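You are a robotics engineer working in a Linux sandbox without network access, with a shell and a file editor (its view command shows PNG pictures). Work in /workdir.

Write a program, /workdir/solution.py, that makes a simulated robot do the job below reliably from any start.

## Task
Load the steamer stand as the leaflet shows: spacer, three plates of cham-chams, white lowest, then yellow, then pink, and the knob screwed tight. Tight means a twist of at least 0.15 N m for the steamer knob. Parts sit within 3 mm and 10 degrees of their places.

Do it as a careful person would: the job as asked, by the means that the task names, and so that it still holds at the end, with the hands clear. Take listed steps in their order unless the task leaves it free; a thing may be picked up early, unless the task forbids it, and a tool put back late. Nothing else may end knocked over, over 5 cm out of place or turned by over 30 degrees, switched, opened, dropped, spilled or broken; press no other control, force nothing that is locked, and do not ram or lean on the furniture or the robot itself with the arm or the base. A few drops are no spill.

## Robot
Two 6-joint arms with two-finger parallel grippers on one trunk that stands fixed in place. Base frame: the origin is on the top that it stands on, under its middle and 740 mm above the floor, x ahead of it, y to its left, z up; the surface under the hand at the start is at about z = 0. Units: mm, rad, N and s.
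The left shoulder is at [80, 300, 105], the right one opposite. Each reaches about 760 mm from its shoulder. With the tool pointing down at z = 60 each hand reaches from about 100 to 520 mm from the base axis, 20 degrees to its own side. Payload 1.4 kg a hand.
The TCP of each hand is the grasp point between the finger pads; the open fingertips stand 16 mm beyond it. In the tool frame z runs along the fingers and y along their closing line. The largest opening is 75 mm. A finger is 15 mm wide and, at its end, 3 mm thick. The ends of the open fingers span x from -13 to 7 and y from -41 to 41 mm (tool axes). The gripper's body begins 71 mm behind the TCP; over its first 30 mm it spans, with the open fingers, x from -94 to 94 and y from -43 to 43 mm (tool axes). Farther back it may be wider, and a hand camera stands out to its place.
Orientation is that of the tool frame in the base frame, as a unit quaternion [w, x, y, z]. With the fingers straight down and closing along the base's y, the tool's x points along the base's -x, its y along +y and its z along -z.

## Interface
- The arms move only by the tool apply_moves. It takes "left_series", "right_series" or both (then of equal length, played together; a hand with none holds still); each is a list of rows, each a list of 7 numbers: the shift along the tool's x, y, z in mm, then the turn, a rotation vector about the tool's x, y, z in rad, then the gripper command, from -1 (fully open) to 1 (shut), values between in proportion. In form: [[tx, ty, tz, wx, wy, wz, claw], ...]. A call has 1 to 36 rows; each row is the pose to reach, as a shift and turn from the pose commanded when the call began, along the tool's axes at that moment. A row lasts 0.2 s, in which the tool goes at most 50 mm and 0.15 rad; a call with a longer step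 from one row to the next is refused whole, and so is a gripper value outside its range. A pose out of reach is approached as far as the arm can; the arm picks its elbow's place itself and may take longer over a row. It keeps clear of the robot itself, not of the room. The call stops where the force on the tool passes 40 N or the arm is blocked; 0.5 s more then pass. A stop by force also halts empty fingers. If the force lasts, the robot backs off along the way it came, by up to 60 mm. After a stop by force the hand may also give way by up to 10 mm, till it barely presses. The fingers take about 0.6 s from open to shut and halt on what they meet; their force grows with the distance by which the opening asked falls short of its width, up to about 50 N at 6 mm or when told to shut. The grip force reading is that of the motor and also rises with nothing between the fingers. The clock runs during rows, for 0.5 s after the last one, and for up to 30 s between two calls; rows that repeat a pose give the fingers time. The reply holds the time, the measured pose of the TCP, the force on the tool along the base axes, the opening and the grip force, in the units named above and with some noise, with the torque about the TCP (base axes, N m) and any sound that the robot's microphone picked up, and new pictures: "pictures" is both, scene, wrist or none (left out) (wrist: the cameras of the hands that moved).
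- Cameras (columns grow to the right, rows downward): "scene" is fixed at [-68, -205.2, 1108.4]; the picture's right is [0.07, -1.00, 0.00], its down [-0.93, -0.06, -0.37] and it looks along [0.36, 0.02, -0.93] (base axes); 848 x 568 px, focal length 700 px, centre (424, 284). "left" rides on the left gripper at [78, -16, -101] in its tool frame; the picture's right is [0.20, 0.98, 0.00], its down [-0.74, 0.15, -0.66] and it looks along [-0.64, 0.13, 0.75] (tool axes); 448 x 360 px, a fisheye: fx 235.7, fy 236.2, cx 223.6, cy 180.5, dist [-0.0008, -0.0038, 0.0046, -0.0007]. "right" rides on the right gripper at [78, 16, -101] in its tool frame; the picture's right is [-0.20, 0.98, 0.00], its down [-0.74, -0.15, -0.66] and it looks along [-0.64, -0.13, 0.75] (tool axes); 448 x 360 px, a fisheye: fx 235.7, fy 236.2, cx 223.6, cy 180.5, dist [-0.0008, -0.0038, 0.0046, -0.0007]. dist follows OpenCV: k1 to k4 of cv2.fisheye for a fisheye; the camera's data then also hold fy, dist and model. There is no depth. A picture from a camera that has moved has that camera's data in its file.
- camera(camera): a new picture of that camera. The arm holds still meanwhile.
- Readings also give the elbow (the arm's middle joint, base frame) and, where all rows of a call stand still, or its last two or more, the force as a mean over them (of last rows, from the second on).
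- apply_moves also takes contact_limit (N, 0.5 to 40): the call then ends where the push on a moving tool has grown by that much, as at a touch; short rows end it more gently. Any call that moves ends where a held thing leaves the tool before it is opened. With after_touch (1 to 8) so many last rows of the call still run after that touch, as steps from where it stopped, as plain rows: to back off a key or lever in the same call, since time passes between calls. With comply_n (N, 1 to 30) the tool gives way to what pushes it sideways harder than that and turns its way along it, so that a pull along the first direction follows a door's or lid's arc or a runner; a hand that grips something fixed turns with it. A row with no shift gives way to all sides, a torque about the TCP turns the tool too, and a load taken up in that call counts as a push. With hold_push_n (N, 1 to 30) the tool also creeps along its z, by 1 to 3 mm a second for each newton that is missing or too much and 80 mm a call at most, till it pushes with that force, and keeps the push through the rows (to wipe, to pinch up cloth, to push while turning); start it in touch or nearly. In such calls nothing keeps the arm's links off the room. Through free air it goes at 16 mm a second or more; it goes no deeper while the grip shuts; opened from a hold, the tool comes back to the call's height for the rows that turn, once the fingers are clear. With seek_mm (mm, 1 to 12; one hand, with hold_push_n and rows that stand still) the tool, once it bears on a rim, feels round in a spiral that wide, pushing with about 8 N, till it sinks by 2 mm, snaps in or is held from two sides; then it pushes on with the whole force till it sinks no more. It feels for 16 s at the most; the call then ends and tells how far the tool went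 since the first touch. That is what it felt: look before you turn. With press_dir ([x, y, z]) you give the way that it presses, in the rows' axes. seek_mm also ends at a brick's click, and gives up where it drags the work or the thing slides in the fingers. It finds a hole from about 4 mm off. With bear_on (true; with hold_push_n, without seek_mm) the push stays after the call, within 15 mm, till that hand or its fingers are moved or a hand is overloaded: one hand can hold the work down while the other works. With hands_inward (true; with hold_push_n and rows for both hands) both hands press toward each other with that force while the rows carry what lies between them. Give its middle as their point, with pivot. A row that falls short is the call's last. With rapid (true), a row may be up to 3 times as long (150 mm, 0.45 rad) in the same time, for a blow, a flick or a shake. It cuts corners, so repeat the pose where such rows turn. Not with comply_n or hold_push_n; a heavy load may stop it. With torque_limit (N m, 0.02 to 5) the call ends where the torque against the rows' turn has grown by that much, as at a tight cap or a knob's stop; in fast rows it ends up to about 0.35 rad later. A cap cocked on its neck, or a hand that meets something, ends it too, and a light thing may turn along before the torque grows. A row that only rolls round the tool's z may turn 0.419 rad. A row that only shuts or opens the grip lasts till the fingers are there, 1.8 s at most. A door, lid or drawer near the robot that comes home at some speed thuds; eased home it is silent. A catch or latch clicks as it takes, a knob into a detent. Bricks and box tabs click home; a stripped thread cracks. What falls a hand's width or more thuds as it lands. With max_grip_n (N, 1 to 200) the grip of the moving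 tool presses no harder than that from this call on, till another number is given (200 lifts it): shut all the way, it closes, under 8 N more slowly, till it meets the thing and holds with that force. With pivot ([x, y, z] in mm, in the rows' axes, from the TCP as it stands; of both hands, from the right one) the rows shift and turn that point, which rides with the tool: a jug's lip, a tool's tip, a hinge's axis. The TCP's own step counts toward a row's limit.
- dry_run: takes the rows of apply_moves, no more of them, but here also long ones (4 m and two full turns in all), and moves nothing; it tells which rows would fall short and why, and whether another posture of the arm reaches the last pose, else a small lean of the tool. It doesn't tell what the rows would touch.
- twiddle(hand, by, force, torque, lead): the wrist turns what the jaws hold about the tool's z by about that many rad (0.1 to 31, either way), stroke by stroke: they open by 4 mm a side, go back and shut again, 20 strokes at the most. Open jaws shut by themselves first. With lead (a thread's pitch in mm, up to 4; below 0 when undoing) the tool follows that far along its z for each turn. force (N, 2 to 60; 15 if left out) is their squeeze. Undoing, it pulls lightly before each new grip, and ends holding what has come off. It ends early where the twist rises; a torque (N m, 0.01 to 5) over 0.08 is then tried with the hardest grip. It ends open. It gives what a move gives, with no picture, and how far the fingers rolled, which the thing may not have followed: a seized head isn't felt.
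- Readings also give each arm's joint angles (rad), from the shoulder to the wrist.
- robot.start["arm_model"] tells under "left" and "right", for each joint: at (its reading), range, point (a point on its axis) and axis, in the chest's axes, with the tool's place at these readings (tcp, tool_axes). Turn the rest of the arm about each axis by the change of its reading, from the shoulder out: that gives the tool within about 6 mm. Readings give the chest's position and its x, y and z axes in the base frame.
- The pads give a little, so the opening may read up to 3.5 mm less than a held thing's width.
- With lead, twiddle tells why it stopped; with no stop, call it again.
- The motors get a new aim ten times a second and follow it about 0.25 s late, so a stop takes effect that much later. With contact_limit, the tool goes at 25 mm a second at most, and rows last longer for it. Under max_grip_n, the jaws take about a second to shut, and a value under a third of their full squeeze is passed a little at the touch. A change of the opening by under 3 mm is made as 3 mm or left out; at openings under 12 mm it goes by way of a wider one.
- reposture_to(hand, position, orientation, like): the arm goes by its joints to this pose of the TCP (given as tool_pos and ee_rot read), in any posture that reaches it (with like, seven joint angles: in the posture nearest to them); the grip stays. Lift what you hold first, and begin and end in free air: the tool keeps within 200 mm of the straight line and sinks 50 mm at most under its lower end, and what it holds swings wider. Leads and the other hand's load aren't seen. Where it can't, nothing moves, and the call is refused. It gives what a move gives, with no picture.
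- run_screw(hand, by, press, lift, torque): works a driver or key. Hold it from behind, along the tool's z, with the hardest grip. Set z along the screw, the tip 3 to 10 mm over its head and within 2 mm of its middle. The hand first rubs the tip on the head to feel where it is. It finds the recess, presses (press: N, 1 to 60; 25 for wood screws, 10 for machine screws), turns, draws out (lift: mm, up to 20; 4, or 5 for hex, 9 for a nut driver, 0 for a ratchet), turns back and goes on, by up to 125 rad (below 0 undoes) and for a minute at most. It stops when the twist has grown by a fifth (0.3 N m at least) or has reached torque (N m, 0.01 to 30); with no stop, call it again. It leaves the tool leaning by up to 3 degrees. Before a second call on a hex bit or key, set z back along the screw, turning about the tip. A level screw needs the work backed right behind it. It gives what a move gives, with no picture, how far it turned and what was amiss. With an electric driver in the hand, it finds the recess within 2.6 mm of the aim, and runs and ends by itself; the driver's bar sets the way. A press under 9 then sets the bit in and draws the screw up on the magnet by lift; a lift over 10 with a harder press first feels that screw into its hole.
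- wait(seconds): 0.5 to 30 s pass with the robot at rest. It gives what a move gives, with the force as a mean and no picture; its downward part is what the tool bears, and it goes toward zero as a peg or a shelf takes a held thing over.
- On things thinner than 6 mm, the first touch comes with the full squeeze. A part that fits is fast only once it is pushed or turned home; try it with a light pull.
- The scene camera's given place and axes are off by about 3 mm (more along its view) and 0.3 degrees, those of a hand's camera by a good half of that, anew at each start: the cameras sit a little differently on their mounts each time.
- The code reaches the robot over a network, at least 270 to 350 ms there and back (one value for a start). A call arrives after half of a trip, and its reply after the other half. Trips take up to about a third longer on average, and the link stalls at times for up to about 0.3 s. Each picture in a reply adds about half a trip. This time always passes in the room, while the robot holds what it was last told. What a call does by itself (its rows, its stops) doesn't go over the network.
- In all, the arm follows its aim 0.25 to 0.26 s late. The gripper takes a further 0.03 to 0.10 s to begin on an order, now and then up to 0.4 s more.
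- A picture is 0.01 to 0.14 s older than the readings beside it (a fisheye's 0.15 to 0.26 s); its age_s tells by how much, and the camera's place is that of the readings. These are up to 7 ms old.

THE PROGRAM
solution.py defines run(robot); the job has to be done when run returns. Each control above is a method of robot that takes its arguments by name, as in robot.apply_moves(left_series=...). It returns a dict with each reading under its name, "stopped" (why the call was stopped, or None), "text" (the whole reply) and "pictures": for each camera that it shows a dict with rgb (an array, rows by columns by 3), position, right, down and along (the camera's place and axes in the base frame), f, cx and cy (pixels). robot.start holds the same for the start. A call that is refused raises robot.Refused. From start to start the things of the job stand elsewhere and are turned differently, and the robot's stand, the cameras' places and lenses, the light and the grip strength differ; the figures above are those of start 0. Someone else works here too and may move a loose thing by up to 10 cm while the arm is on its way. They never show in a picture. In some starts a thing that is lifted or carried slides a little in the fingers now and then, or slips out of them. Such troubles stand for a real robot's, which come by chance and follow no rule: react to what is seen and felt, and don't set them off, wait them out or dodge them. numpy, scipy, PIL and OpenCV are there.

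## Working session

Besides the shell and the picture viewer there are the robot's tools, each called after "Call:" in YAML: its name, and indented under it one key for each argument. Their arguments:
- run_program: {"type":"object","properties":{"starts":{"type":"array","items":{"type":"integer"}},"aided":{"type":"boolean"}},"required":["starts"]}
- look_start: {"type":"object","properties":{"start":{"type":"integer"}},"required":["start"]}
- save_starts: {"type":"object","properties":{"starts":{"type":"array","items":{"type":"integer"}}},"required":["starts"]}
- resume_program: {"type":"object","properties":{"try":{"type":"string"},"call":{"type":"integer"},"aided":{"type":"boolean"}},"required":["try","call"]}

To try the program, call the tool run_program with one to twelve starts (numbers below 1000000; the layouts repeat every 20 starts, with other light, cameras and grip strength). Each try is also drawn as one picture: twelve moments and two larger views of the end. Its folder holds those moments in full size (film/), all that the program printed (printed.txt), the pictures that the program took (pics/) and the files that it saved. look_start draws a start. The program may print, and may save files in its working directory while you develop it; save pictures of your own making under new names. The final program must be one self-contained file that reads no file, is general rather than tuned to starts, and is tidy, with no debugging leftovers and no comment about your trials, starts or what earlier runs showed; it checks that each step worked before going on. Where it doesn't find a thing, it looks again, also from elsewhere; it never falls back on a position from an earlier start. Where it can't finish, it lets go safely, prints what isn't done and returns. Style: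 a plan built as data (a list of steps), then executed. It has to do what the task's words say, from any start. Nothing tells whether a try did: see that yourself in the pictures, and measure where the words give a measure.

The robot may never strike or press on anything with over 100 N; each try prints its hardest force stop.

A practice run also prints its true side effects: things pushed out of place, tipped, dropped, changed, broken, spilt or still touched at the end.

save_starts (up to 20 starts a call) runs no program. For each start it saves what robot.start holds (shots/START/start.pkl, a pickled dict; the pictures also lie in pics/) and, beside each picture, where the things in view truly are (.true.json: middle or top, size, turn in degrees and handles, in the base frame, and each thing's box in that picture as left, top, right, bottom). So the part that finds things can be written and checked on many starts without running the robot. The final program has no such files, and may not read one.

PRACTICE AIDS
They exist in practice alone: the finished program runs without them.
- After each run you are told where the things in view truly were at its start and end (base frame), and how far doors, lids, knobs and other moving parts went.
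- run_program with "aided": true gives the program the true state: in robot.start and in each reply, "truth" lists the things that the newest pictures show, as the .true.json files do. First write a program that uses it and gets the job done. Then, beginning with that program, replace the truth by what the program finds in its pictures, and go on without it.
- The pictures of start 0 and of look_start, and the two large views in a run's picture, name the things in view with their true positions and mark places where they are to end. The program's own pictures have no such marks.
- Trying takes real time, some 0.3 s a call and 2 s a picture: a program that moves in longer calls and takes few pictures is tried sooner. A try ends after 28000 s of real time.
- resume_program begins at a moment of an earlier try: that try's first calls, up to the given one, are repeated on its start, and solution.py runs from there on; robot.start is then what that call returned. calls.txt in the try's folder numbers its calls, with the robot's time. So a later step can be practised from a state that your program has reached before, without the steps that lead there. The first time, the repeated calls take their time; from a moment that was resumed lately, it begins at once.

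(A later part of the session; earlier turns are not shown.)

```bash
cd /workdir/dev; cat src/f_find.py src/g_survey.py
```

```text
# ---------------------------------------------------------------- finding things and keeping track of them

COLOURS = ("white", "yellow", "pink")
WANTED = {("stand", None): 1, ("plate", None): 3, ("spacer", None): 1, ("knob", None): 1} | {
    ("sweet", colour): 4 for colour in COLOURS}
DISCS = {"plate": (PLATE_RIM, PLATE_TOP), "stand": BASE_FACE}


def disc(radius):
    n = int(radius)
    return (np.hypot(*np.mgrid[-n:n + 1, -n:n + 1]) <= radius).astype("uint8")


class TopView:
    """A picture redrawn on a level at some height."""

    CELL = 3.0

    def __init__(self, view, height):
        steps = np.arange(-450, 451, self.CELL)
        self.view, self.spots = view, grid(steps, steps, [height]).reshape(len(steps), -1, 3) + view.at * (1, 1, 0)
        self.uv, seen = view.overhead(self.spots, 28)
        self.seen = seen.astype("float32")

    def mean(self, image, inner, outer):
        """Round each spot, the image's mean between two radii, and the share of that ring which shows."""
        ring = disc(outer / self.CELL).astype("float32")
        ring *= np.hypot(*(np.indices(ring.shape) - len(ring) // 2)) >= inner / self.CELL
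        total, shown = (cv2.filter2D(layer, -1, ring / ring.sum(), borderType=cv2.BORDER_CONSTANT)
                        for layer in (self.view.pick(image, self.uv) * self.seen, self.seen))
        return total / np.maximum(shown, 1e-3), shown

    def blobs(self, image, inner, ring, shown, least):
        """Spots round which the image is higher within `inner` than on the ring, the plainest first."""
        (within, shown_within), (around, shown_around) = self.mean(image, 0, inner), self.mean(image, *ring)
        score = (within - around) * (shown_within > shown) * (shown_around > 0.7 * shown)
        peaks = (score > least) & (score == ndimage.maximum_filter(score, int(2 * ring[0] / self.CELL)))
        return self.spots[peaks][np.argsort(-score[peaks])]


def likely_spots(view, kind):
    """Where the picture may show a thing of that kind."""
    if kind in DISCS:
        radius = DISCS[kind][0]
        return TopView(view, 9).blobs(1 - view.table, radius - 7, (radius + 8, radius + 18), 0.55, 0.55)[:4]
    if kind == "sweet":
        return TopView(view, 14).blobs(view.logs[..., 0], 9, (26, 34), 0.8, 0.2)[:20]
    return TopView(view, 14).blobs(1 - view.table, 7, (30, 38), 0.8, 0.35)[:10]


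def fit_lying(view, thing, doubt):
    """A resting cham-cham, tried in each way that it can lie; the picture votes on them."""
    if thing.askew:
        return fit_sweet(view, thing.T, loose(doubt, 2, 0.3, 0.3))
    T, fits = thing.T, {}
    for k in np.argsort(-thing.votes, kind="stable")[:1 if thing.votes.max() - np.sort(thing.votes)[-2] > 40 else 4]:
        middle = view.on_level(view.project(T[:3, 3]), thing.bed + ROLL_HEIGHTS[k])
        guess = pose(middle, spin(2, yaw_of(T)) @ spin(0, ROLLS[k]))
        if fit := fit_sweet(view, guess, loose(2, 1, 0.02, 0.2) if fits else loose(doubt, 1, 0.02, 0.3)):
            fits[k], T = fit, fit.T
    if not fits:
        return None
    best = max(fits.values(), key=lambda fit: fit.score)
    if best.score > 28 and thing.votes.max() - np.sort(thing.votes)[-2] <= 40:
        thing.votes += [max(fits[k].score - best.score, -20) if k in fits else -20 for k in range(len(ROLLS))]
    best.T = upright(best.at, yaw_of(best.T))
    return best


class Eyes:
    """Keeps the room up to date with what the hands' cameras show."""

    def __init__(self, room):
        self.room, self.calibration = room, Calibration(room.arms)
        self.practice = dict.fromkeys(room.arms, 0)
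        self.sought, self.hunches = list(DISCS), []

    def doubt(self, arm):
        """How far from its known place a thing may show in this arm's pictures."""
        return 7 + 40 / (1 + self.practice[arm])**1.5

    def missing(self):
        return [wanted for wanted, count in WANTED.items()
                if len(self.room.all(*wanted)) < count and wanted[0] in self.sought]

    def look(self, arm):
        view = arm.look()
        self.follow(view, self.room.things)
        self.discover(view)
        self.push_wall(view)
        return view

    def refresh(self, view):
        self.calibration.solve()
        view.update()
        for thing in self.room.things:
            if thing.mark:
                thing.T = thing.mark.T
                self.room.lay(thing)
        if stand := self.room.one("stand"):
            for thing in self.room.things:
                if thing.stacked:
                    thing.T = stand.T @ thing.seat

    def sightings_of(self, mark):
        return [sighting for sighting in self.calibration.sightings if sighting.mark is mark]

    def follow(self, view, things):
        """Measure anew those of the things that the picture should show, and forget any that has gone."""
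        top = self.room.top
        for thing in [t for t in things if t is top or (t.mark and not (top and t.kind == "stand"))]:
            far, large = norm(view.at - thing.at), thing.kind in DISCS
            known = len(self.sightings_of(thing.mark))
            if far > (460 if large else 380 if known < 6 else 230):
                continue
            points = thing.parts()[0]
            clear = view.without([t for t in self.room.things if t is not thing], points.mean(0))
            uv, shown = clear.overhead(points, 18)
            if shown.mean() < (0.4 if large else 0.7):
                continue
            if fit := self.measure(clear, thing, self.doubt(view.arm) + (15 if large else 4) * (known == 1)):
                self.record(view, thing, fit)
            elif thing.mark and far < 330 and shown.mean() > 0.85:
                if view.pick(view.table, uv.mean(0) + 0.7 * (uv - uv.mean(0))).mean() > (0.3 if large else 0.9):
                    self.room.things.remove(thing)
        self.refresh(view)

    @staticmethod
    def measure(view, thing, doubt):
        if thing.kind == "sweet":
            return fit_lying(view, thing, doubt)
        stray = loose(doubt, doubt, doubt / 400 + 0.04 * thing.stacked) if thing.kind in DISCS else loose(doubt, 1, 0.02)
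        return FITS[thing.kind](view, thing.T, stray)

    def record(self, view, thing, fit):
        """Pass a sighting on to the calibration. Of a small thing only the direction counts."""
        view.seen[thing] = inverse(view.T) @ fit.T
        owner, height, spread = thing, 0.0, fit.spread.copy()
        far, sight = norm(fit.at - view.at), unit(fit.at - view.at)
        if thing.stacked:
            owner, height = self.room.one("stand"), thing.seat[2, 3]
            spread += np.diag(np.r_[0.3, 0.3, 0.5, rad([1.5, 1.5, 2])]**2)
            if abs(fit.at[2] - height) > 2 + self.doubt(view.arm) / 4:
                return
        elif thing.kind not in DISCS:
            spread = np.diag([*[(0.4 + far / 300)**2] * 3, 9, 9, spread[5, 5] + (far / 5000)**2])
            spread[:3, :3] += 900 * np.outer(sight, sight)
        off = norm(np.cross(fit.at - thing.at, sight))
        if self.doubt(view.arm) < 10 and len(self.sightings_of(owner.mark)) > 1 and off > 4 + far / 80:
            owner.mark = Landmark(pose(fit.at, owner.T[:3, :3]), owner.mark.height, owner.mark.doubt)
        self.calibration.add(view, owner.mark, fit.T, spread, height, math.pi if thing.kind == "sweet" else QUARTER)
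        self.practice[view.arm] += thing.kind in DISCS

    def discover(self, view):
        """Look for what is missing. What isn't plain enough is kept as a hunch."""
        room, doubt = self.room, self.doubt(view.arm)
        for kind in sorted({kind for kind, _ in self.missing()}, key=("plate", "stand", "sweet", "spacer", "knob").index):
            large, clear = kind in DISCS, view.without(room.things)
            for spot in likely_spots(clear, kind):
                if norm(view.at - spot) > 440 or not self.may_lie_at(kind, spot):
                    continue
                bed = BOARD_TOP * (room.off_board(spot) < 0)
                middle = view.on_level(view.project(spot), bed + (9 if large else 10 if kind == "sweet" else 15))
                guess = upright([*middle[:2], bed + 10 * (kind == "sweet")])
                fit = FITS[kind](view if large else clear, guess,
                                 loose(doubt, doubt, doubt / 400) if large else loose(7, 2, 0.03))
                if not fit or abs(fit.at[2] - guess[2, 3]) > doubt or not self.may_lie_at(kind, fit.at):
                    continue
                thing = Thing(kind, fit.T, sweet_colour(view, fit.T) if kind == "sweet" else None)
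                if not fit.plain:
                    self.hunches.append(thing)
                elif (kind, thing.colour) in self.missing():
                    room.put(thing, upright([*fit.at[:2], guess[2, 3]], yaw_of(fit.T)))
                    room.things.append(thing)
                    self.record(view, thing, fit)
                    self.refresh(view)

    def may_lie_at(self, kind, point):
        """Whether the place is within reach and free of everything that is known."""
        room, point, size = self.room, point * (1, 1, 0), DISCS[kind][0] - 25 if kind in DISCS else 4
        return (min(gap(point, foot) for foot in FOOT.values()) < 680 and point[0] > 0
                and all(t.distance(point + 8 * UP) > size for t in room.things if t.kind != "board" and t.at[2] < 30)
                and (kind in DISCS or room.to_cards[room.cells(point)] > 0)
                and (kind != "knob" or room.heights[room.cells(point)] < 20))

    def push_wall(self, view):
        """The wall on the left stands beyond the plates, and beyond the farthest bare table that has been seen."""
        edges = [self.room.left_wall] + [plate.at[1] + PLATE_RIM + 12 for plate in self.room.loose("plate")]
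        if view.at[1] > self.room.left_wall - 400:
            top = TopView(view, 0)
            share, shown = top.mean(view.table, 0, 20)
            edges += list(top.spots[(share > 0.9) & (shown > 0.9), 1] + 18 - 1.5 * self.doubt(view.arm))
        self.room.left_wall = max(edges)

    def chart(self, views):
        """Map what isn't bare table: the board, the upright cards and the low clutter."""
        room, cell, x = self.room, Room.CELL, Room.SPOTS[..., 0]
        votes, bare = np.zeros((2, *x.shape))
        for view in views:
            view.update()
            uv, shown = view.without(room.things).overhead(Room.SPOTS)
            votes, bare = votes + shown, bare + shown * view.pick(view.table, uv)
        covered = bare < 0.35 * votes
        room.things = [thing for thing in room.things if thing.kind != "board"]
        if (T := board_on(np.where(votes > 0, covered, 0.5))) is not None:
            room.things.append(Thing("board", T))
        covered &= (room.off_board(Room.SPOTS) > 10) & (Room.SPOTS[..., 1] < room.left_wall)
        cards = ndimage.binary_opening(covered & (x > Room.FAR), disc(20 / cell))
        room.to_cards = cell * (ndimage.distance_transform_edt(~cards) - ndimage.distance_transform_edt(cards))
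        if not cards.any():
            room.to_cards = Room.FAR - x
        clutter = np.zeros(x.shape, "uint8")
        low = ndimage.binary_opening(covered & (x > 110) & (x <= Room.FAR), disc(1)).astype("uint8")
        for contour in cv2.findContours(low, cv2.RETR_EXTERNAL, cv2.CHAIN_APPROX_SIMPLE)[0]:
            if cv2.contourArea(cv2.convexHull(contour)) * cell**2 > 5000:
                cv2.fillConvexPoly(clutter, cv2.convexHull(contour), 1)
        room.heights = clutter * np.minimum(8 + cell * ndimage.distance_transform_edt(clutter), Room.CLUTTER)


def board_on(covered):
    """The pose of the square board on a map of the table, if there is one."""
    covered, tries = blur(covered.astype("float32"), 1.0), []
    (inner, _), (outer, _) = (square(BOARD_HALF + d, 0, 15, 0.9) for d in (-4, 8))

    def score(T):
        within, around = (ndimage.map_coordinates(covered, np.moveaxis(
            (carry(T, ring) - Room.SPOTS[0, 0])[..., :2] / Room.CELL, -1, 0), order=1) for ring in (inner, outer))
        return (within - around).mean(-1)

    filled = ndimage.uniform_filter(covered, int(1.8 * BOARD_HALF / Room.CELL))[::2, ::2] > 0.8
    places = Room.SPOTS[::2, ::2][filled & (Room.SPOTS[::2, ::2, 0] < Room.FAR)]
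    if not len(places):
        return None
    tries = [upright(places, yaw) for yaw in QUARTER_TURNS[::8]]
    best = max((T[score(T).argmax()] for T in tries), key=score)
    x, y, yaw = grid(np.arange(-6, 7), np.arange(-6, 7), rad(np.arange(-3, 3.1, 0.5))).T
    near = upright(best[:3, 3] + np.c_[x, y, 0 * x], yaw_of(best) + yaw)
    return near[score(near).argmax()] if score(near).max() > 0.5 else None


# ---------------------------------------------------------------- looking round

def bearing(arm, point):
    return math.atan2(point[1] - FOOT[arm.side][1], point[0] - FOOT[arm.side][0])


def vantages(arm, point, distances, skip=()):
    """Clear poses that show `point` past the fingertips: also their joints, lines of sight and distances."""
    heading, tilt, distance = grid(rad(np.arange(-105, 106, 15)), rad(np.arange(-10, 51, 10)), distances).T
    axes, eye = hand_axes(heading + bearing(arm, point), tilt), arm.eye[:3, 3]
    sight = axes @ unit(80 * UP - eye)
    T = pose(point - sight * distance[:, None] - axes @ eye, axes)
    q = arm.reach(T)
    line = point - (sight * distance[:, None])[:, None] * np.linspace(0.2, 0.9, 24)[:, None]
    good = (arm.leeway(q) > 0.02) & (arm.travel_clearance(q) > TRAVEL_GAP + 4) & (sight[:, 2] < -0.45)
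    good &= np.min([t.distance(line).min(1) for t in arm.room.things if t not in (*skip, arm.held)] + [distance], 0) > 8
    return T[good], q[good], sight[good], distance[good]


def lookouts(arm):
    """Clear poses all over the arm's side of the table, and their joints."""
    swing, out, heading, tilt, height = grid(rad(np.arange(-100, 101, 20)), (190, 270, 350, 420),
                                             rad([-90, -45, 0, 45, 90]), rad([8, 20, 32]), (150, 205)).T
    T = pose(FOOT[arm.side] * (1, 1, 0) + out[:, None] * flat(swing) + np.outer(height, UP),
             hand_axes(swing + heading, tilt))
    q = arm.reach(T)
    good = (arm.leeway(q) > 0.02) & (arm.travel_clearance(q) > TRAVEL_GAP + 5)
    return T[good], q[good]


def coverage(arm, T, spots):
    """How well the camera shows each spot on the table, from 0 to 1, with the tool at T."""
    rays = carry(inverse(T), spots) - arm.eye[:3, 3]
    distance, height = norm(rays, axis=-1), (T @ arm.eye)[..., 2, 3:]
    ahead, aside = np.arctan2(-rays[..., 0], rays[..., 2]), np.abs(rays[..., 1]) / distance
    return np.clip((480 - distance) / 120, 0, 1) * (ahead > 0.03) * (ahead < 0.66) * (aside < 0.66) * (
        height > 0.55 * distance)


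class Scout:
    """Takes the hands' cameras to where there is something to see."""

    SPOTS = grid(np.arange(50, 640, 25), np.arange(-750, 900, 25), [0])

    def __init__(self, room, eyes):
        self.room, self.eyes, self.tried, self.last_seen = room, eyes, [], np.zeros(3)

    @property
    def arms(self):
        """The arms that have been calibrated."""
        return [arm for arm in self.room.arms if self.eyes.practice[arm] >= 2]

    def use(self, arm):
        for other in self.room.arms:
            if other is not arm:
                other.park()

    def look_from(self, arm, T):
        self.use(arm)
        arm.travel(T)
        return self.eyes.look(arm)

    def sweep(self, arms, interest, done, laps):
        """Look from one place after another, each the best for the spots not yet seen, until done()."""
        visited, views = [], []
        for _ in range(laps):
            unseen = interest * (np.min([gap(self.SPOTS, FOOT[arm.side]) for arm in arms], 0) < 660)
            while not done():
                if closer := self.follow_hunch(arms):
                    views += closer
                    continue
                offers = []
                for arm in arms:
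                    T, q = lookouts(arm)
                    gain = coverage(arm, T, self.SPOTS) @ (unseen * (self.SPOTS[:, 1] < self.room.left_wall + 300))
                    for earlier in visited:
                        gain *= norm(difference(T, earlier) * (1, 1, 1, 100, 100, 100), axis=1) > 75
                    worth = gain * (gain > 5) / (900 + norm((q - arm.q) * JOINT_REACH, axis=1) + 1200 * arm.parked)
                    offers += [(worth.max(), arm, T[worth.argmax()])] if worth.any() else []
                if not offers:
                    break
                _, arm, T = max(offers, key=lambda offer: offer[0])
                visited.append(T)
                try:
                    views.append(self.look_from(arm, T))
                    unseen = unseen * (1 - coverage(arm, T, self.SPOTS))
                except Setback:
                    continue
        return views

    def follow_hunch(self, arms):
        """Take a closer look at something that may be a missing thing."""
        while self.eyes.hunches:
            hunch = self.eyes.hunches.pop(0)
            if (any(kind == hunch.kind for kind, _ in self.eyes.missing()) and self.eyes.may_lie_at(hunch.kind, hunch.at)
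                    and all(gap(hunch.at, at) > 40 for at in self.tried)):
                self.tried.append(hunch.at)
                for arm in sorted(arms, key=lambda arm: gap(hunch.at, FOOT[arm.side]) + 200 * arm.parked):
                    if views := self.tour(arm, hunch.at * (1, 1, 0) + 12 * UP, 1):
                        return views
        return []

    def tour(self, arm, point, count, skip=(), distances=(200, 250, 300, 360), liking=lambda sight: 0):
        """Look at a point from as many directions, as different as the arm can make them."""
        T, q, sight, far = vantages(arm, point, distances, skip)
        worth, views = liking(sight) - far / 500 - 3 * np.maximum(sight[:, 2] + 0.7, 0), []
        novelty = np.full(len(T), 9.0)
        for _ in range(min(count, len(T))):
            k = (worth + novelty - norm((q - arm.q) * JOINT_REACH, axis=1) / 3000).argmax()
            novelty = np.minimum(novelty, norm(sight - sight[k], axis=1) + 0.15 * norm(q - q[k], axis=1))
            try:
                views.append(self.look_from(arm, T[k]))
            except Setback:
                worth[k] = -99
        return views

    def find_discs(self):
        """Find the stand and the plates from high up, then calibrate each arm on them."""
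        room = self.room
        self.views = self.sweep(room.arms, np.ones(len(self.SPOTS)), lambda: not self.eyes.missing(), 3)
        self.require_all()
        room.heights = np.minimum(room.heights, Room.CLUTTER)
        for arm in room.arms:
            near = sorted(room.things, key=lambda thing: gap(thing.at, FOOT[arm.side]))
            for thing, count in zip(near, (2, 2) if gap(near[1].at, FOOT[arm.side]) < 600 else (3,)):
                self.views += self.tour(arm, thing.at, count, [thing])

    def find_small_things(self):
        """Look over the table round the stand, map it, and find everything else in those pictures."""
        eyes, stand = self.eyes, self.room.one("stand")
        near = (gap(self.SPOTS, stand.at) < 500) & (self.SPOTS[:, 1] < stand.at[1] + 250)
        self.views += self.sweep(self.arms, 1.0 * near, lambda: False, 1)
        views, eyes.sought = [view for view in self.views if view.arm in self.arms], list(FITS)
        eyes.chart(views)
        for view in views[::-1]:
            view.update()
            eyes.discover(view)
        for view in views:
            view.update()
            eyes.follow(view, [thing for thing in self.room.loose() if thing.kind != "plate" and thing not in view.seen])
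        eyes.chart(views)
        self.search(stand.at)

    def search(self, near):
        """Find whatever is missing, beginning round where it was last."""
        self.tried = []
        if self.eyes.missing():
            interest = 0.3 + 3 * (gap(self.SPOTS, near) < 150)
            self.sweep(self.arms, interest, lambda: not self.eyes.missing(), 3)
            self.require_all()

    def require_all(self):
        if missing := self.eyes.missing():
            raise Stuck("cannot find the " + ", ".join(str(Thing(kind, None, colour)) for kind, colour in missing))

    def make_sure_of_roll(self, thing):
        """Look at a cham-cham from the sides, from where its likeliest two rolls differ most in width."""
        def liking(sight):
            across = unit(np.cross(sight, thing.T[:3, 0])) @ thing.T[:3, :3]
            first, second = ((across @ spin(0, roll) @ CLOUDS["sweet"].T).max(1) for roll in ROLLS[np.argsort(-thing.votes)[:2]])
            return 0.6 * np.abs(first - second) - 1.5 * (sight @ thing.T[:3, 0])**2

        roll = thing.roll
        for turn in range(3):
            if thing.askew or thing.roll_is_sure or thing not in self.room.things:
                break
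            arms = sorted(self.arms, key=lambda arm: gap(thing.at, FOOT[arm.side]) + 150 * arm.parked)
            self.tour(arms[turn // 2 % len(arms)], thing.at, 1, [thing], (160, 200, 250), liking)
        return thing.roll != roll or thing.askew or thing not in self.room.things
```

```bash
cd /workdir/dev; cat src/h_choose.py; cat src/z_run.py
```

```text
# ---------------------------------------------------------------- choosing what to move, and how

Grasps = namedtuple("Grasps", "poses costs width opening")
Move = namedtuple("Move", "cost arm thing grasp width opening goal relay")

RISE, LOOKING, LETTING_GO = 45.0, 60.0, 8.0
ON_THE_ROD, OVER_THE_ROD = 150.0, 188.0
FINGERTIPS = grid((-7.5, 7.5), (-1, 1), [16])


def round_grasps(height, width):
    """Tool poses in the frame of an upright round part."""
    heading, tilt = grid(rad(np.arange(0, 360, 7.5)), rad([-45, -35, -25, -12, 0, 12, 22, 30, 35, 40, 45, 50])).T
    return Grasps(pose(height * UP, hand_axes(heading, tilt)), 3 * np.abs(tilt - rad(33)), width, width + 16)


def sweet_grasps(by_the_ends, depth, cost):
    """Tool poses in the frame of a cham-cham; the fingertips reach `depth` past its middle."""
    heading, tilt, bank = grid(np.array([0, math.pi]) + QUARTER * by_the_ends, rad(np.arange(-32, 41, 8)),
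                               rad([0] if by_the_ends else [-16, -8, 0, 8, 16])).T
    on_pad = np.c_[np.clip(2 * tilt, -1, 1) * (7 - depth), 0 * tilt, 16 - depth * (1 - np.abs(bank))]
    axes, width = hand_axes(heading, tilt, bank), 2 * SWEET_HALVES[1 - by_the_ends]
    return Grasps(pose(-(axes @ on_pad[..., None])[..., 0], axes), cost + 2.5 * tilt**2 + 20 * bank**2, width, width + 10)


GRASPS = {"spacer": round_grasps(21, 18), "plate": round_grasps(33, 18), "knob": round_grasps(29, 32),
          "sweet": sweet_grasps(False, 4.5, 0)}
BY_THE_ENDS, SHALLOW = sweet_grasps(True, 4.5, 2), [sweet_grasps(False, 1.5, 12), sweet_grasps(True, 1.5, 14)]


def backed_off(T, by):
    """T lifted by so much, along the flats of the fingers."""
    closing = T[..., :3, 1]
    return shifted(T, by * unit(UP - closing * closing[..., 2:]))


def landing(T, width, level):
    """T lifted a little, and so far that the fingertips stay above the level as they let go."""
    lowest = carry(T, FINGERTIPS * (1, (width + LETTING_GO) / 2 + 3, 1))[..., 2].min(-1)
    return shifted(T, np.multiply.outer(np.maximum(level + 0.8 - lowest, 1.0), UP))


def strain(arm, T):
    """What it costs that the joints come near their limits, at each pose and above it."""
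    leeway = np.minimum(arm.leeway(arm.reach(T)), arm.leeway(arm.reach(shifted(T, RISE * UP))))
    return np.where(leeway > 0.015, 8 * np.maximum(0.2 - leeway, 0), np.inf)


def effort(arm, T, opening, skip=(), rise=RISE, opening_above=LOOKING):
    """What it costs to come down to each pose; infinite where that can't be done."""
    cost = strain(arm, T)
    for lift, width in ((0, opening), (6, opening), (rise / 2, opening), (rise, opening_above)):
        alive = np.flatnonzero(np.isfinite(cost))
        free = arm.clearance(arm.reach(backed_off(T[alive], lift)), width, skip)
        cost[alive] += np.where(free > (2 if lift else 0.2), (lift > 0) * np.maximum(7 - free, 0)**2 / 14, np.inf)
    return cost


def swing(arm, T, most, opening, skip):
    """How far the hand can turn either way from T, about the upright through its middle."""
    turns = np.linspace(-most, most, 41)
    q = arm.reach(pose(T[:3, 3], spin(2, turns) @ T[:3, :3]))
    free = (arm.leeway(q) > 0.03) & (arm.clearance(q, opening, skip) > 1)
    runs = ndimage.label(free)[0]
    return turns[runs == runs[20]][[0, -1]] if free[20] else np.zeros(2)


class Planner:
    """Weighs the ways to get one of some things to one of some goals, directly or by a stop on the table."""

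    SPOTS = grid(np.arange(130, 521, 26), np.arange(-520, 700, 26), [0])

    def __init__(self, room, scout):
        self.room, self.scout = room, scout

    def into_pockets(self, arm, goals, skip=()):
        """For each goal and grasp of a cham-cham, the cost of setting it down there."""
        grasps, level = GRASPS["sweet"], self.room.top.at[2] + PLATE_TOP
        T = landing(goals[:, None] @ grasps.poses, grasps.width, level).reshape(-1, 4, 4)
        return effort(arm, T, grasps.width + LETTING_GO, skip).reshape(len(goals), -1)

    def onto_rod(self, arm, goals, kind):
        """The same for a part that goes on the rod. It should go far down, and be free to turn."""
        grasps = GRASPS[kind]
        T = (goals[:, None] @ grasps.poses).reshape(-1, 4, 4)
        cost = effort(arm, T, grasps.width + LETTING_GO, (), OVER_THE_ROD - ON_THE_ROD, grasps.width + LETTING_GO)
        for turn in rad([-45, -30, 30, 45]) * (0.3 if kind == "plate" else 1):
            cost += np.minimum(strain(arm, pose(T[:, :3, 3], spin(2, turn) @ T[:, :3, :3]) - pose(20 * UP) + pose()), 4) / 2
        for depth in np.arange(20, ON_THE_ROD - self.room.next_seat, 20):
            alive = np.flatnonzero(np.isfinite(cost))
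            q = arm.reach(shifted(T[alive], -depth * UP))
            cost[alive] += 0.8 * (arm.clearance(q, grasps.width + LETTING_GO, self.room.stacked("plate")) < 2)
        return cost.reshape(len(goals), -1)

    def picks(self, arm, thing, grasps):
        if thing.mark and self.room.top and self.shaded(thing):
            return np.full(len(grasps.poses), np.inf)
        return grasps.costs + effort(arm, thing.T @ grasps.poses, grasps.opening, [thing]) + 0.5 * arm.parked

    def shaded(self, thing):
        """Whether the thing lies where a plate on the stand overhangs it."""
        return gap(thing.parts()[0], self.room.one("stand").at).min() < PLATE_RIM + 3

    def cut_off(self, thing):
        """Whether the thing would be hard to take once the plates are on the stand."""
        self.room.things.append(Thing("stack", self.room.one("stand").T))
        least = min(self.picks(arm, thing, GRASPS[thing.kind]).min() for arm in self.scout.arms)
        self.room.things.pop()
        return self.shaded(thing) or least > 3 + min(self.picks(arm, thing, GRASPS[thing.kind]).min() for arm in self.scout.arms)

    def best(self, things, goals, onward):
        """The next move. `onward` gives, for each arm, the cost of each goal and grasp."""
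        grasps, moves = GRASPS[things[0].kind], []
        for thing in things:
            for arm, costs in onward.items():
                if not (thing.askew or thing.roll) and np.isfinite(costs).any():
                    total = costs + self.picks(arm, thing, grasps)
                    goal, k = np.unravel_index(total.argmin(), total.shape)
                    moves.append(Move(total.min(), arm, thing, grasps.poses[k], *grasps[2:], goals[goal], False))
        least = min(costs.min() for costs in onward.values())
        if min((move.cost for move in moves), default=np.inf) > least + 5:
            later = [(costs.min(0)[k] + grasps.costs[k], arm, k) for arm, costs in onward.items()
                     for k in np.argsort(costs.min(0) + grasps.costs)[:5]]
            moves += [move._replace(cost=move.cost + 3) for thing in things if (move := self.relay(thing, later))]
        return min((move for move in moves if np.isfinite(move.cost)), key=lambda move: move.cost, default=None)

    def free_spots(self, thing):
        """Poses in which the thing could lie in the open."""
        room, size = self.room, 24 if thing.kind == "sweet" else CYLINDERS[thing.kind][0][0]
        spots, off = self.SPOTS.copy(), room.off_board(self.SPOTS)
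        free = (np.abs(off) > size + 12) & (gap(spots, room.one("stand").at) > size + 125)
        free &= np.min([gap(spots, foot) for foot in FOOT.values()], 0) > size + 120
        for other in room.things:
            if other is not thing and other.kind != "board":
                free &= other.distance(spots + other.at[2] * UP + 4 * UP) > size + 22
        ring = spots[:, None] + np.vstack([np.zeros(3), circle(size + 25, 0, 12)[0]])
        free &= ((room.heights[room.cells(ring)] == 0) & (room.to_cards[room.cells(ring)] > 30)
                 & (ring[..., 1] < room.left_wall - 30)).all(1)
        spots[:, 2] = BOARD_TOP * (off < 0) + SWEET_HALVES[2] * (thing.kind == "sweet")
        return upright(spots[free, None], rad(np.arange(0, 360, 15))).reshape(-1, 4, 4)

    def relay(self, thing, later=None):
        """A move to a free spot, where one of the `later` grasps (cost, arm, index) is easy. A roll is undone."""
        spots, usual = self.free_spots(thing), GRASPS[thing.kind]
        if later is None:
            later = [(0, arm, k) for arm in self.scout.arms for k in np.argsort(usual.costs)[:2]]
        later = [entry for entry in later if np.isfinite(entry[0])]
        if not later or not len(spots):
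            return None
        second = np.array([cost + strain(arm, spots @ usual.poses[k]) for cost, arm, k in later])
        ways = [(usual, 0.0, 8 * bool(thing.roll))]
        if thing.kind == "sweet":
            ways += [(BY_THE_ENDS, 0.85 * thing.roll, 0)] + [(grasps, 0.0, 0) for grasps in SHALLOW]
        moves = []
        for grasps, roll, penalty in ways:
            for arm in self.scout.arms:
                if any(move.cost < grasps.costs.min() + penalty for move in moves):
                    continue
                after = pose((0, 0, 0), spin(0, -roll)) @ grasps.poses
                lean = np.arccos(-after[:, 2, 2])
                picks = self.picks(arm, thing, grasps) + penalty + np.where(lean < rad(52), 2.5 * lean**2 * bool(roll), np.inf)
                for k in [k for k in np.argsort(picks)[:5] if np.isfinite(picks[k])]:
                    near = np.argsort(second.min(0) + strain(arm, spots @ after[k]) + gap(spots[:, :3, 3], thing.at) / 300)[:24]
                    T = landing(spots[near] @ after[k], grasps.width, spots[near, 2, 3] // 12 * 12)
                    cost = picks[k] + effort(arm, T, grasps.width + LETTING_GO, [thing]) + gap(T[:, :3, 3], thing.at) / 300
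                    for j, way in enumerate(second[:, near].argmin(0)):
                        onward, taker, g = later[way]
                        if np.isfinite(cost[j]) and j in np.argsort(cost)[:3]:
                            total = cost[j] + onward + effort(taker, spots[near[j:j + 1]] @ usual.poses[g], usual.opening, [thing])[0]
                            goal = spots[near[j]] @ pose((0, 0, 0), spin(0, -roll))
                            moves.append(Move(total, arm, thing, grasps.poses[k], *grasps[2:], goal, True))
        return min((move for move in moves if np.isfinite(move.cost)), key=lambda move: move.cost, default=None)

    def rid(self, arm):
        """A move that puts down what the arm holds."""
        thing, grasp, spots = arm.held, inverse(arm.hold), self.free_spots(arm.held)
        spots = spots[np.argsort(strain(arm, spots @ grasp) + gap(spots[:, :3, 3], arm.T[:3, 3]) / 300)[:200]]
        T = landing(spots @ grasp, arm.opening, spots[:, 2, 3] // BOARD_TOP * BOARD_TOP)
        cost = effort(arm, T, arm.opening + LETTING_GO) + np.arange(len(T)) / 200
        if not np.isfinite(cost).any():
            raise Stuck(f"there is nowhere to put the {thing} down")
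        return Move(cost.min(), arm, thing, grasp, arm.opening, None, spots[cost.argmin()], True)


# ---------------------------------------------------------------- the plan

Step = namedtuple("Step", "what action arguments")
ATTEMPTS = 10

PLAN = [Step("find the parts", Job.survey, ()),
        Step("put the spacer on the stand", Job.thread, ("spacer", 1)),
        Step("clear the space round the stand", Job.make_room, ())]
for level, colour in enumerate(COLOURS, 1):
    PLAN += [Step(f"put plate {level} on the stand", Job.thread, ("plate", level)),
             Step(f"lay the {colour} cham-chams in it", Job.fill, (colour,))]
PLAN += [Step("screw the knob tight", Job.screw, ()),
         Step("take the hands away", Job.clear_hands, ())]


def perform(job, step):
    for attempt in range(ATTEMPTS):
        try:
            if attempt:
                job.recover()
            return step.action(job, *step.arguments)
        except Setback as setback:
            print(f"{step.what}: {setback}")
    raise Stuck("too many setbacks")


def run(robot):
    room = Room()
    room.arms = [Arm(robot, side, room) for side in FOOT]
    job = Job(room, Eyes(room))
    for done, step in enumerate(PLAN):
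        try:
            perform(job, step)
        except Stuck as stuck:
            print(f"Giving up ({stuck}). Not done:", "; ".join(step.what for step in PLAN[done:]))
            return
    print("Done.")
```

```bash
cd /workdir/dev; cat src/i_job.py; cat d1.py dbg.py
```

```text
# ---------------------------------------------------------------- handling things

SQUEEZE = {"sweet": 3.5, "spacer": 30, "plate": 200, "knob": 30}
IN_HAND = {"sweet": loose(2, 2, 0.15, 0.2), "spacer": loose(1, 2, 0.04), "plate": loose(4, 4, 0.1), "knob": loose(1, 2, 0.04)}
POCKETS = upright(POCKET_OUT * flat(QUARTER * np.arange(4)) + (POCKET_FLOOR + SWEET_HALVES[2]) * UP, QUARTER * np.arange(4))
PECKS = np.vstack([np.zeros(3), circle(1.8, 0, 6)[0], circle(3.6, 0, 10)[0]])
THREAD_START, SCREW_PUSH, SCREW_TORQUE = 161.0, 15.0, 0.25


class Hands(Scout):
    """Picks things up and sets them down."""

    def __init__(self, room, eyes):
        super().__init__(room, eyes)
        self.planner = Planner(room, self)

    def glide(self, arm, T, step=8.0):
        if not arm.slide(T, step):
            raise Setback(f"the {arm.side} hand was held up")

    def come_down(self, arm, T):
        self.glide(arm, backed_off(T, 7))
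        arm.settle(backed_off(T, 7), 0.8, 3)
        arm.slide(T, 3, backed_off(T, 7))
        return arm.settle(T, 0.8, 1)

    def take(self, move):
        """Look at the thing once more from just above, grip it and lift it."""
        arm, thing = move.arm, move.thing
        planned, roll = thing.T, thing.roll
        self.use(arm)
        arm.width = LOOKING
        if thing not in self.look_from(arm, backed_off(planned @ move.grasp, RISE)).seen:
            self.find_again(arm, thing)
            arm.travel(backed_off(planned @ move.grasp, RISE))
        turn = wrap(yaw_of(thing.T) - yaw_of(planned), math.pi if thing.kind == "sweet" else QUARTER)
        turn *= thing.kind in ("sweet", "plate")
        if gap(thing.at, planned[:3, 3]) > 6 or abs(turn) > rad(15) or thing.roll != roll:
            raise Setback(f"the {thing} lies otherwise than thought")
        T = upright(thing.at, yaw_of(planned) + turn) @ move.grasp
        arm.grip(move.opening)
        if norm(self.come_down(arm, T)) > 4:
            raise Setback(f"the hand cannot get down to the {thing}")
        opening = arm.grip(0, SQUEEZE[thing.kind], 8)
        if not move.width - 7 < opening < move.width + 4:
            self.let_go(arm, move.opening)
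            raise Setback(f"the grip on the {thing} failed")
        arm.held, arm.hold = thing, inverse(arm.T) @ thing.T
        arm.hold[1, 3] = 0.0
        thing.mark = thing.seat = None
        self.glide(arm, backed_off(T, RISE))

    def find_again(self, arm, thing):
        """Make sure of a thing that the last picture should have shown."""
        for _ in range(2):
            if thing in self.room.things and any(thing in view.seen for view in self.tour(arm, thing.at, 1, [thing])):
                return
        if thing in self.room.things:
            self.room.things.remove(thing)
        self.last_seen = thing.at
        raise Setback(f"the {thing} is not where it was")

    def inspect(self, arm):
        """Measure how the held thing sits in the fingers."""
        view, thing = self.eyes.look(arm), arm.held
        if arm.opening < GRASPS[thing.kind].width - 8:
            raise Setback(f"the {thing} is no longer in the hand")
        if fit := FITS[thing.kind](view.unmasked() if thing.kind != "plate" else view, view.tool @ arm.hold, IN_HAND[thing.kind]):
            arm.hold = inverse(view.tool) @ fit.T
        return view

    def let_go(self, arm, opening):
        arm.grip(opening, 200, 3)
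        arm.held = None
        arm.slide(backed_off(arm.T, 20), 6)

    def set_down(self, move, goal_in):
        """Lower the held thing to the pose that goal_in(view) gives, let go of it and look at it."""
        arm, thing = move.arm, move.thing
        arm.travel(backed_off(move.goal @ move.grasp, RISE + 2))
        goal, level = goal_in(self.inspect(arm))
        T = goal @ inverse(arm.hold)
        if thing.kind == "sweet":
            got = goal @ move.grasp @ arm.hold
            T = upright(goal[:3, 3], wrap(yaw_of(goal) - yaw_of(got), math.pi)) @ shifted(goal @ move.grasp, -got[:3, 3])
            T = shifted(T, max(15 * abs(got[2, 0]), 6 * thing.askew) * UP)
        T = landing(T, move.width, level)
        self.come_down(arm, T)
        self.let_go(arm, move.width + LETTING_GO)
        return T

    def put_aside(self, move):
        arm, thing, spot = move.arm, move.thing, move.goal[:3, 3]
        T = self.set_down(move, lambda view: (move.goal, BOARD_TOP * (self.room.off_board(spot) < 0)))
        thing.votes = np.zeros(len(ROLLS))
        self.room.put(thing, upright(spot, yaw_of(move.goal)))
        arm.width = LOOKING
        self.glide(arm, backed_off(T, RISE))
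        self.eyes.look(arm)

    def shift(self, thing):
        """Move a thing to an open spot."""
        if not (move := self.planner.relay(thing)):
            raise Setback(f"no way to take hold of the {thing}")
        self.take(move)
        self.put_aside(move)

    def choose(self, candidates, goals, onward):
        """A move that takes one of candidates() straight to a goal; stops on the way are made first."""
        for _ in range(8):
            things, costs = candidates(), {arm: onward(arm) for arm in self.arms}
            if not (move := self.planner.best(things, goals, costs)):
                others = [t for t in self.room.loose() if t not in things]
                self.shift(min(others or things, key=lambda other: min(gap(other.at, t.at) for t in things)))
            elif move.thing.kind == "sweet" and move.thing.mark and not move.thing.askew and self.make_sure_of_roll(move.thing):
                self.search(move.thing.at)
            elif move.relay:
                self.take(move)
                self.put_aside(move)
            else:
                return move
        raise Setback("no move was found")

    def recover(self):
        """Bring the hands into the clear, put down what they hold and find what is lost."""
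        for arm in self.room.arms:
            thing = arm.held
            if thing and arm.grip(0, rows=3) < GRASPS[thing.kind].width - 8:
                self.room.things.remove(thing)
                self.last_seen, arm.held = arm.T[:3, 3], None
            if not arm.held:
                arm.grip(max(arm.opening, 34), 200)
            for _ in range(12):
                if arm.travel_clearance(arm.q)[0] > 4 or not arm.slide(backed_off(arm.T, 15)):
                    break
            if arm.held:
                self.put_aside(self.planner.rid(arm))
        self.search(self.last_seen)


class Job(Hands):
    """The steps of the leaflet. Each goes on from where an earlier attempt left off."""

    def survey(self):
        for arm in self.room.arms:
            if arm.T[2, 3] < 200:
                arm.slide(pose([*arm.T[:2, 3], 215], hand_axes(0, rad(30))), 15)
        self.find_discs()
        self.find_small_things()

    @property
    def stand(self):
        return self.room.one("stand")

    def sight_stack(self, arm):
        """Measure the stand, or the plate on top of it, with this arm's camera."""
        target = self.room.top or self.stand
        stack = [thing for thing in self.room.things if thing.stacked] + [self.stand]
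        for count in (2, 3):
            views = self.tour(arm, target.at + 20 * UP, count, stack, (190, 230, 280))
            if target not in self.room.things:
                break
            if sum(target in view.seen for view in views) >= count - 1:
                return
        raise Setback(f"the {target} is not where it was")

    def make_room(self):
        """Move away what the plates on the stand would cover or cut off."""
        for thing in self.room.loose():
            if thing.kind != "plate" and thing in self.room.things and self.planner.cut_off(thing):
                self.shift(thing)

    def bring_to_rod(self, kind):
        """Take a part and enter the stud in its bore. Returns the arm, and the tool's pose for a height and turn."""
        planner = self.planner

        def candidates():
            return [thing for thing in self.room.loose(kind) if planner.shaded(thing)] or self.room.loose(kind)

        goals = self.stand.T @ upright(ON_THE_ROD * UP, QUARTER * np.arange(4))
        move = self.choose(candidates, goals, lambda arm: planner.onto_rod(arm, goals, kind))
        arm = move.arm
        if kind == "plate":
            self.sight_stack(arm)
        self.take(move)
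        if kind != "plate":
            self.sight_stack(arm)
        yaw = yaw_of(move.goal) + wrap(yaw_of(self.stand.T) - yaw_of(move.goal), QUARTER)
        arm.travel(upright([*self.stand.at[:2], OVER_THE_ROD], yaw) @ move.grasp)
        self.inspect(arm)
        if kind != "plate":
            yaw = yaw_of(arm.T @ arm.hold)
        for peck in PECKS:
            def at(height, turn=0.0, place=self.stand.at + peck):
                return upright([*place[:2], height], yaw + turn) @ inverse(arm.hold)

            self.glide(arm, at(STUD_TOP + 3), 4)
            arm.settle(at(STUD_TOP + 3), 0.4)
            arm.slide(at(STUD_TOP - 11), 2, at(STUD_TOP + 3))
            if self.height(arm) < STUD_TOP - 3:
                return arm, at
        raise Setback(f"the {kind} does not go on the rod")

    @staticmethod
    def height(arm):
        return (arm.T @ arm.hold)[2, 3]

    def thread(self, kind, count):
        """Slide a spacer or plate down the square rod, turning it until its bore fits."""
        room = self.room
        while len(room.stacked(kind)) < count:
            arm, at = self.bring_to_rod(kind)
            thing, last = arm.held, at(STUD_TOP - 11)
            low, high = swing(arm, at(ROD_TOP), rad(52), arm.opening, [thing])
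            sweep = [np.arange(0, end, np.copysign(0.14, end))[1:] for end in sorted((low, high), key=abs) if end]
            for turn in [0, *(rad([6, -6, 12, -12]) if kind == "plate" else []), *np.concatenate([[], *sweep])]:
                arm.slide(at(ROD_TOP - 12, turn), 3, last)
                last = at(ROD_TOP - 12, turn)
                if self.height(arm) < ROD_TOP - 4:
                    break
            else:
                raise Setback(f"the {kind} does not slide down the rod")
            heights = np.arange(ROD_TOP - 12, room.next_seat, -2.0)
            free = arm.clearance(arm.reach(np.array([at(z, turn) for z in heights])), arm.opening + LETTING_GO,
                                 room.stacked("plate"))
            lowest = heights[max(np.argmax(np.r_[free < 1, True]) - 1, 0)]
            arm.slide(at(lowest, turn), 6, last)
            if self.height(arm) > lowest + 6:
                raise Setback(f"the {kind} sticks on the rod")
            self.stand.mark = Landmark(upright(self.stand.at, yaw_of(arm.T @ arm.hold)))
            self.stand.T, thing.seat = self.stand.mark.T, pose(room.next_seat * UP)
            thing.T = self.stand.T @ thing.seat
            self.let_go(arm, arm.opening + LETTING_GO + 4)
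            self.glide(arm, at(OVER_THE_ROD - 20, turn))
            arm.width = LOOKING
            self.sight_stack(arm)

    def pocket_of(self, thing):
        """The pocket of the top plate in which a cham-cham sits well, else None."""
        seat = inverse(self.room.top.seat) @ thing.seat
        k = gap(POCKETS[:, :3, 3], seat[:3, 3]).argmin()
        well = gap(POCKETS[k, :3, 3], seat[:3, 3]) < 2.4 and abs(wrap(yaw_of(seat) - k * QUARTER, math.pi)) < rad(7)
        return k if well else None

    def fill(self, colour):
        """Lay the four cham-chams of a colour in the top plate's pockets."""
        room, top = self.room, self.room.top
        for _ in range(12):
            amiss = [thing for thing in room.stacked("sweet", colour) if self.pocket_of(thing) is None]
            things = amiss[:1] or room.loose("sweet", colour)
            if not things:
                return
            others = [thing for thing in room.stacked("sweet", colour) if thing not in things]
            empty = np.array([P for P in POCKETS if all(gap((top.T @ P)[:3, 3], other.at) > 20 for other in others)])
            pockets = np.concatenate([empty, empty @ upright((0, 0, 0), math.pi)])
            move = self.choose(lambda: amiss[:1] or room.loose("sweet", colour), top.T @ pockets,
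                               lambda arm: self.planner.into_pockets(arm, top.T @ pockets, things))
            pocket = inverse(top.T) @ move.goal
            self.take(move)

            def goal_in(view):
                plate = top.T if view.place(top) is None else view.place(top)
                goal = upright(plate[:3, 3], yaw_of(top.T) + wrap(yaw_of(plate) - yaw_of(top.T), QUARTER)) @ pocket
                return goal, plate[2, 3] + PLATE_TOP

            T = self.set_down(move, goal_in)
            move.thing.seat = top.seat @ pocket
            move.thing.T = self.stand.T @ move.thing.seat
            move.arm.width = LOOKING
            self.glide(move.arm, backed_off(T, RISE))
            self.eyes.look(move.arm)
        raise Setback(f"the {colour} cham-chams will not sit in their pockets")

    def screw(self):
        """Set the knob on the stud and turn it, stroke by stroke, until it twice stops hard."""
        knob = self.room.one("knob")
        if not knob.stacked:
            arm, at = self.bring_to_rod("knob")
            knob, self.screwing = arm.held, (arm, at(THREAD_START - 3))
            knob.seat = pose(THREAD_START * UP)
            arm.grip(46, 200, 3)
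            arm.held = None
        arm, T = self.screwing
        low, high = swing(arm, T, rad(55), 46, [knob])
        stops = 0

        def arc(start, end):
            turns = start + (end - start) * eased(2 + int(abs(end - start) / 0.09))
            return arm.reach(pose(T[:3, 3], spin(2, turns) @ T[:3, :3]))

        for stroke in range(60):
            arm.send(arc(wrap(yaw_of(arm.T) - yaw_of(T)), high))
            arm.settle(pose(T[:3, 3], spin(2, high) @ T[:3, :3]), 0.8, 2)
            if arm.grip(0, 50, 4) < 26:
                raise Setback("the knob is not on the stud")
            way = arc(high, low)
            way = np.vstack([[way[0]] * 4, way, [way[-1]] * 3])
            push = SCREW_PUSH * np.minimum(np.minimum(np.arange(1, len(way) + 1) / 4, np.arange(len(way))[::-1] / 3), 1)
            stops = 0 if arm.send(way, push, torque_limit=SCREW_TORQUE) else stops + 1
            turned = high - wrap(yaw_of(arm.T) - yaw_of(T))
            arm.grip(46, 200, 3)
            self.eyes.look(arm)
            T = shifted(T, -UP * turned / (2 * math.pi) * (T[2, 3] > 182))
            if stops == 2:
                self.glide(arm, shifted(arm.T, 35 * UP))
                return
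        raise Stuck("the knob does not get tight")

    def clear_hands(self):
        for arm in self.room.arms:
            arm.width = WIDEST
            arm.park()
import functools,builtins,io,traceback
RESUME=None; STOP=None
LOG=open('log.txt','w')
def log(*a): builtins.print(*a,file=LOG,flush=True)
def print(*a): builtins.print(*a); log('!!',*a)
class Counting:
    def __init__(s,r,n=0): s.r=r; s.n=n; s.start=r.start; s.Refused=r.Refused; s.time=0
    def __getattr__(s,k):
        f=getattr(s.r,k)
        def g(**kw):
            s.n+=1; r=f(**kw); s.time=r.get('time',0)
            if r.get('stopped') or 'sound' in r['text'] or 'heard' in r['text']: log('   [%d]'%s.n,*[x[:150] for x in extra(r)])
            return r
        return g
def near_truth(a,thing,p=None):
    p=thing.at if p is None else p; c=[t for t in a.reply.get('truth',[]) if (t['name'] in KIND or 'cham' in t['name']) and from_truth(t).kind==thing.kind and from_truth(t).colour==thing.colour]
    if not c: return ''
    t=min(c,key=lambda t:norm(from_truth(t).at-p)); return 'TRUE %s y%d t%d'%(from_truth(t).at,t['yaw'],t.get('tilt',0))
def describe(m):
    T=m.goal@m.grasp; P=m.thing.T@m.grasp; f=lambda T:'h%.0f t%.0f b%.0f'%(np.degrees(wrap(math.atan2(-T[0,1],T[1,1])-bearing(m.arm,T[:3,3]))),np.degrees(math.asin(-T[2,0])),np.degrees(math.asin(T[2,1])))
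    return '%s %s%s at %s %s %s -> %s %s w%d cost %.1f%s'%(m.arm.side,m.thing,' askew'*bool(m.thing.askew),m.thing.at.round(),(m.thing.votes-m.thing.votes.max()).round() if m.thing.kind=='sweet' else '',f(P),m.goal[:3,3].round(),f(T),m.width,m.cost,' RELAY'*m.relay)
def hook(cls,name,before=None,after=None):
    f=getattr(cls,name)
    @functools.wraps(f)
    def g(s,*a,**k):
        x=before and before(s,*a); r=f(s,*a,**k); after and after(s,x,r,*a); return r
    setattr(cls,name,g)
def stamp(s): r=s.room.arms[0].robot; return '[%d v%d t%d]'%(r.n,len(VIEWS),r.time)
hook(Hands,'take',lambda s,m:log(stamp(s),'take',describe(m)),lambda s,x,r,m:log('   opening',m.arm.opening,m.arm.reply[m.arm.side+'_gripper_force']))
hook(Hands,'inspect',lambda s,a:a.hold.copy(),lambda s,h,r,a:log('   v%d in hand'%(len(VIEWS)-1),(difference(a.hold,h)*[1,1,1,57,57,57]).round(1),a.opening,'est',(a.T@a.hold)[:3,3].round(),near_truth(a,a.held)))
hook(Hands,'come_down',None,lambda s,x,r,a,T:log('   down',r.round(1)))
hook(Hands,'put_aside',None,lambda s,x,r,m:log('   v%d put'%(len(VIEWS)-1),m.thing.at.round(1),m.thing.votes.round(),near_truth(m.arm,m.thing)))
hook(Job,'sight_stack',None,lambda s,x,r,a:log(stamp(s),'stack',s.stand.at.round(1),'y%.0f'%np.degrees(yaw_of(s.stand.T)),near_truth(a,s.room.top or s.stand)))
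_h=Job.height
def _height(a): z=_h(a); log('   height %.1f yaw %.0f'%(z,np.degrees(yaw_of(a.T@a.hold)))); return z
Job.height=staticmethod(_height)
def save(job,name):
    R=job.room.arms[0].robot; keep_=[(a,a.reply,getattr(a,'cut_short',None)) for a in job.room.arms]; job.views=[]
    for a in job.room.arms: a.robot=None; a.reply={k:v for k,v in a.reply.items() if k!='pictures'}; a.cut_short=None
    try:
        with open(name,'wb') as f: Saver(f).dump(job)
    finally:
        for a,r,c in keep_: a.robot,a.reply,a.cut_short=R,r,c
def pocket_truth(job):
    for r in VIEWS[-1:]:
        T=r['truth'] or []; P=[t for t in T if 'plate' in t['name'] and gap(t['centre'],job.stand.at)<30]
        if P:
            p=max(P,key=lambda t:t['centre'][2]); F=inverse(from_truth(p).T)
            for t in T:
                if 'cham' in t['name'] and gap(t['centre'],p['centre'])<90 and t['centre'][2]>p['centre'][2]-20:
                    X=F@from_truth(t).T; k=gap(POCKETS[:,:3,3],X[:3,3]).argmin(); D=inverse(POCKETS[k])@X; log('   pocket',k,D[:3,3].round(1),'y%.0f t%d'%(np.degrees(wrap(yaw_of(D),math.pi)),t.get('tilt',0)))
def run(robot):
    robot=Counting(robot); first=0
    if RESUME:
        folder,first,robot.n=RESUME; job=Loader(open('/workdir/runs/%s/state%d.pkl'%(folder,first),'rb')).load()
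        for a in job.room.arms: a.robot=robot
    else:
        room=Room(); room.arms=[Arm(robot,side,room) for side in FOOT]; job=Job(room,Eyes(room))
    try:
        for k,step in list(enumerate(PLAN))[first:STOP]:
            log('==',k,stamp(job),step.what); save(job,'state%d.pkl'%k); perform(job,step)
            if step.action is Job.fill: pocket_truth(job)
        log('== end',stamp(job),'cpu',round(time.process_time())); save(job,'state%d.pkl'%(k+1))
    except Stuck as e: print('STUCK',e)
    except Exception: print(traceback.format_exc()[-900:])
    finally: dump()
import pickle,time
np.set_printoptions(suppress=True,precision=2,linewidth=200)
VIEWS=[]; TAG=['']
def keep(v,tag,**kw):
    a=v.arm; VIEWS.append(dict(tag=tag,pic=v.lens,side=a.side,state=v.state,opening=a.opening,errors=a.errors.copy(),told_eye=a.told_eye,truth=a.reply.get('truth'),first=a.first_motors,time=a.reply['time'],
        held=a.held and (a.held.kind,a.held.colour,a.hold),things=[(t.kind,t.colour,t.T.copy(),t.seat) for t in a.room.things],**kw)); return v
_look=Arm.look
def _keeping(self):
    import sys; f=sys._getframe(1); names=[]
    while f and len(names)<2:
        if f.f_code.co_name not in ('look','look_from','tour','sweep','<lambda>','<listcomp>'): names.append(f.f_code.co_name)
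        f=f.f_back
    return keep(_look(self),TAG[0] or '/'.join(names))
Arm.look=_keeping
def dump(): pickle.dump(VIEWS,open('views.pkl','wb'))
def extra(r): return [x for x in r['text'].split('\n') if not x.startswith(('left_','right_','chest','time','left joints','right joints','truth','pictures'))]
def say(a,tag,T=None):
    r=a.reply; print('%-10s'%tag,'t%.0f'%r['time'],'at',a.T[:3,3],'' if T is None else difference(a.T,T)*[1,1,1,57,57,57],'F',r.get(a.side+'_mean force',r[a.side+'_wrist_force']),'Tz',r[a.side+'_ft_torque'][2],'op',a.opening,r[a.side+'_gripper_force'],*extra(r))
KIND={'steamer stand':('stand',84),'spacer sleeve':('spacer',12),'steamer plate':('plate',20),'steamer knob':('knob',16)}
def from_truth(t):
    k,h=KIND.get(t['name'],('sweet',0)); return Thing(k,upright(np.array(t['centre'])-h*UP,rad(t['yaw'])),t['name'].split()[0] if k=='sweet' else None)
def truth(a,name,near=None):
    return [(t['centre'],t['yaw'],t.get('tilt')) for t in a.reply.get('truth',[]) if name in t['name'] and (near is None or gap(t['centre'],near)<70)]
class Saver(pickle.Pickler):
    def persistent_id(s,o): return o.__name__ if isinstance(o,type) and globals().get(o.__name__) is o and o.__module__==Room.__module__ else None
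class Loader(pickle.Unpickler):
    def persistent_load(s,n): return globals()[n]
```

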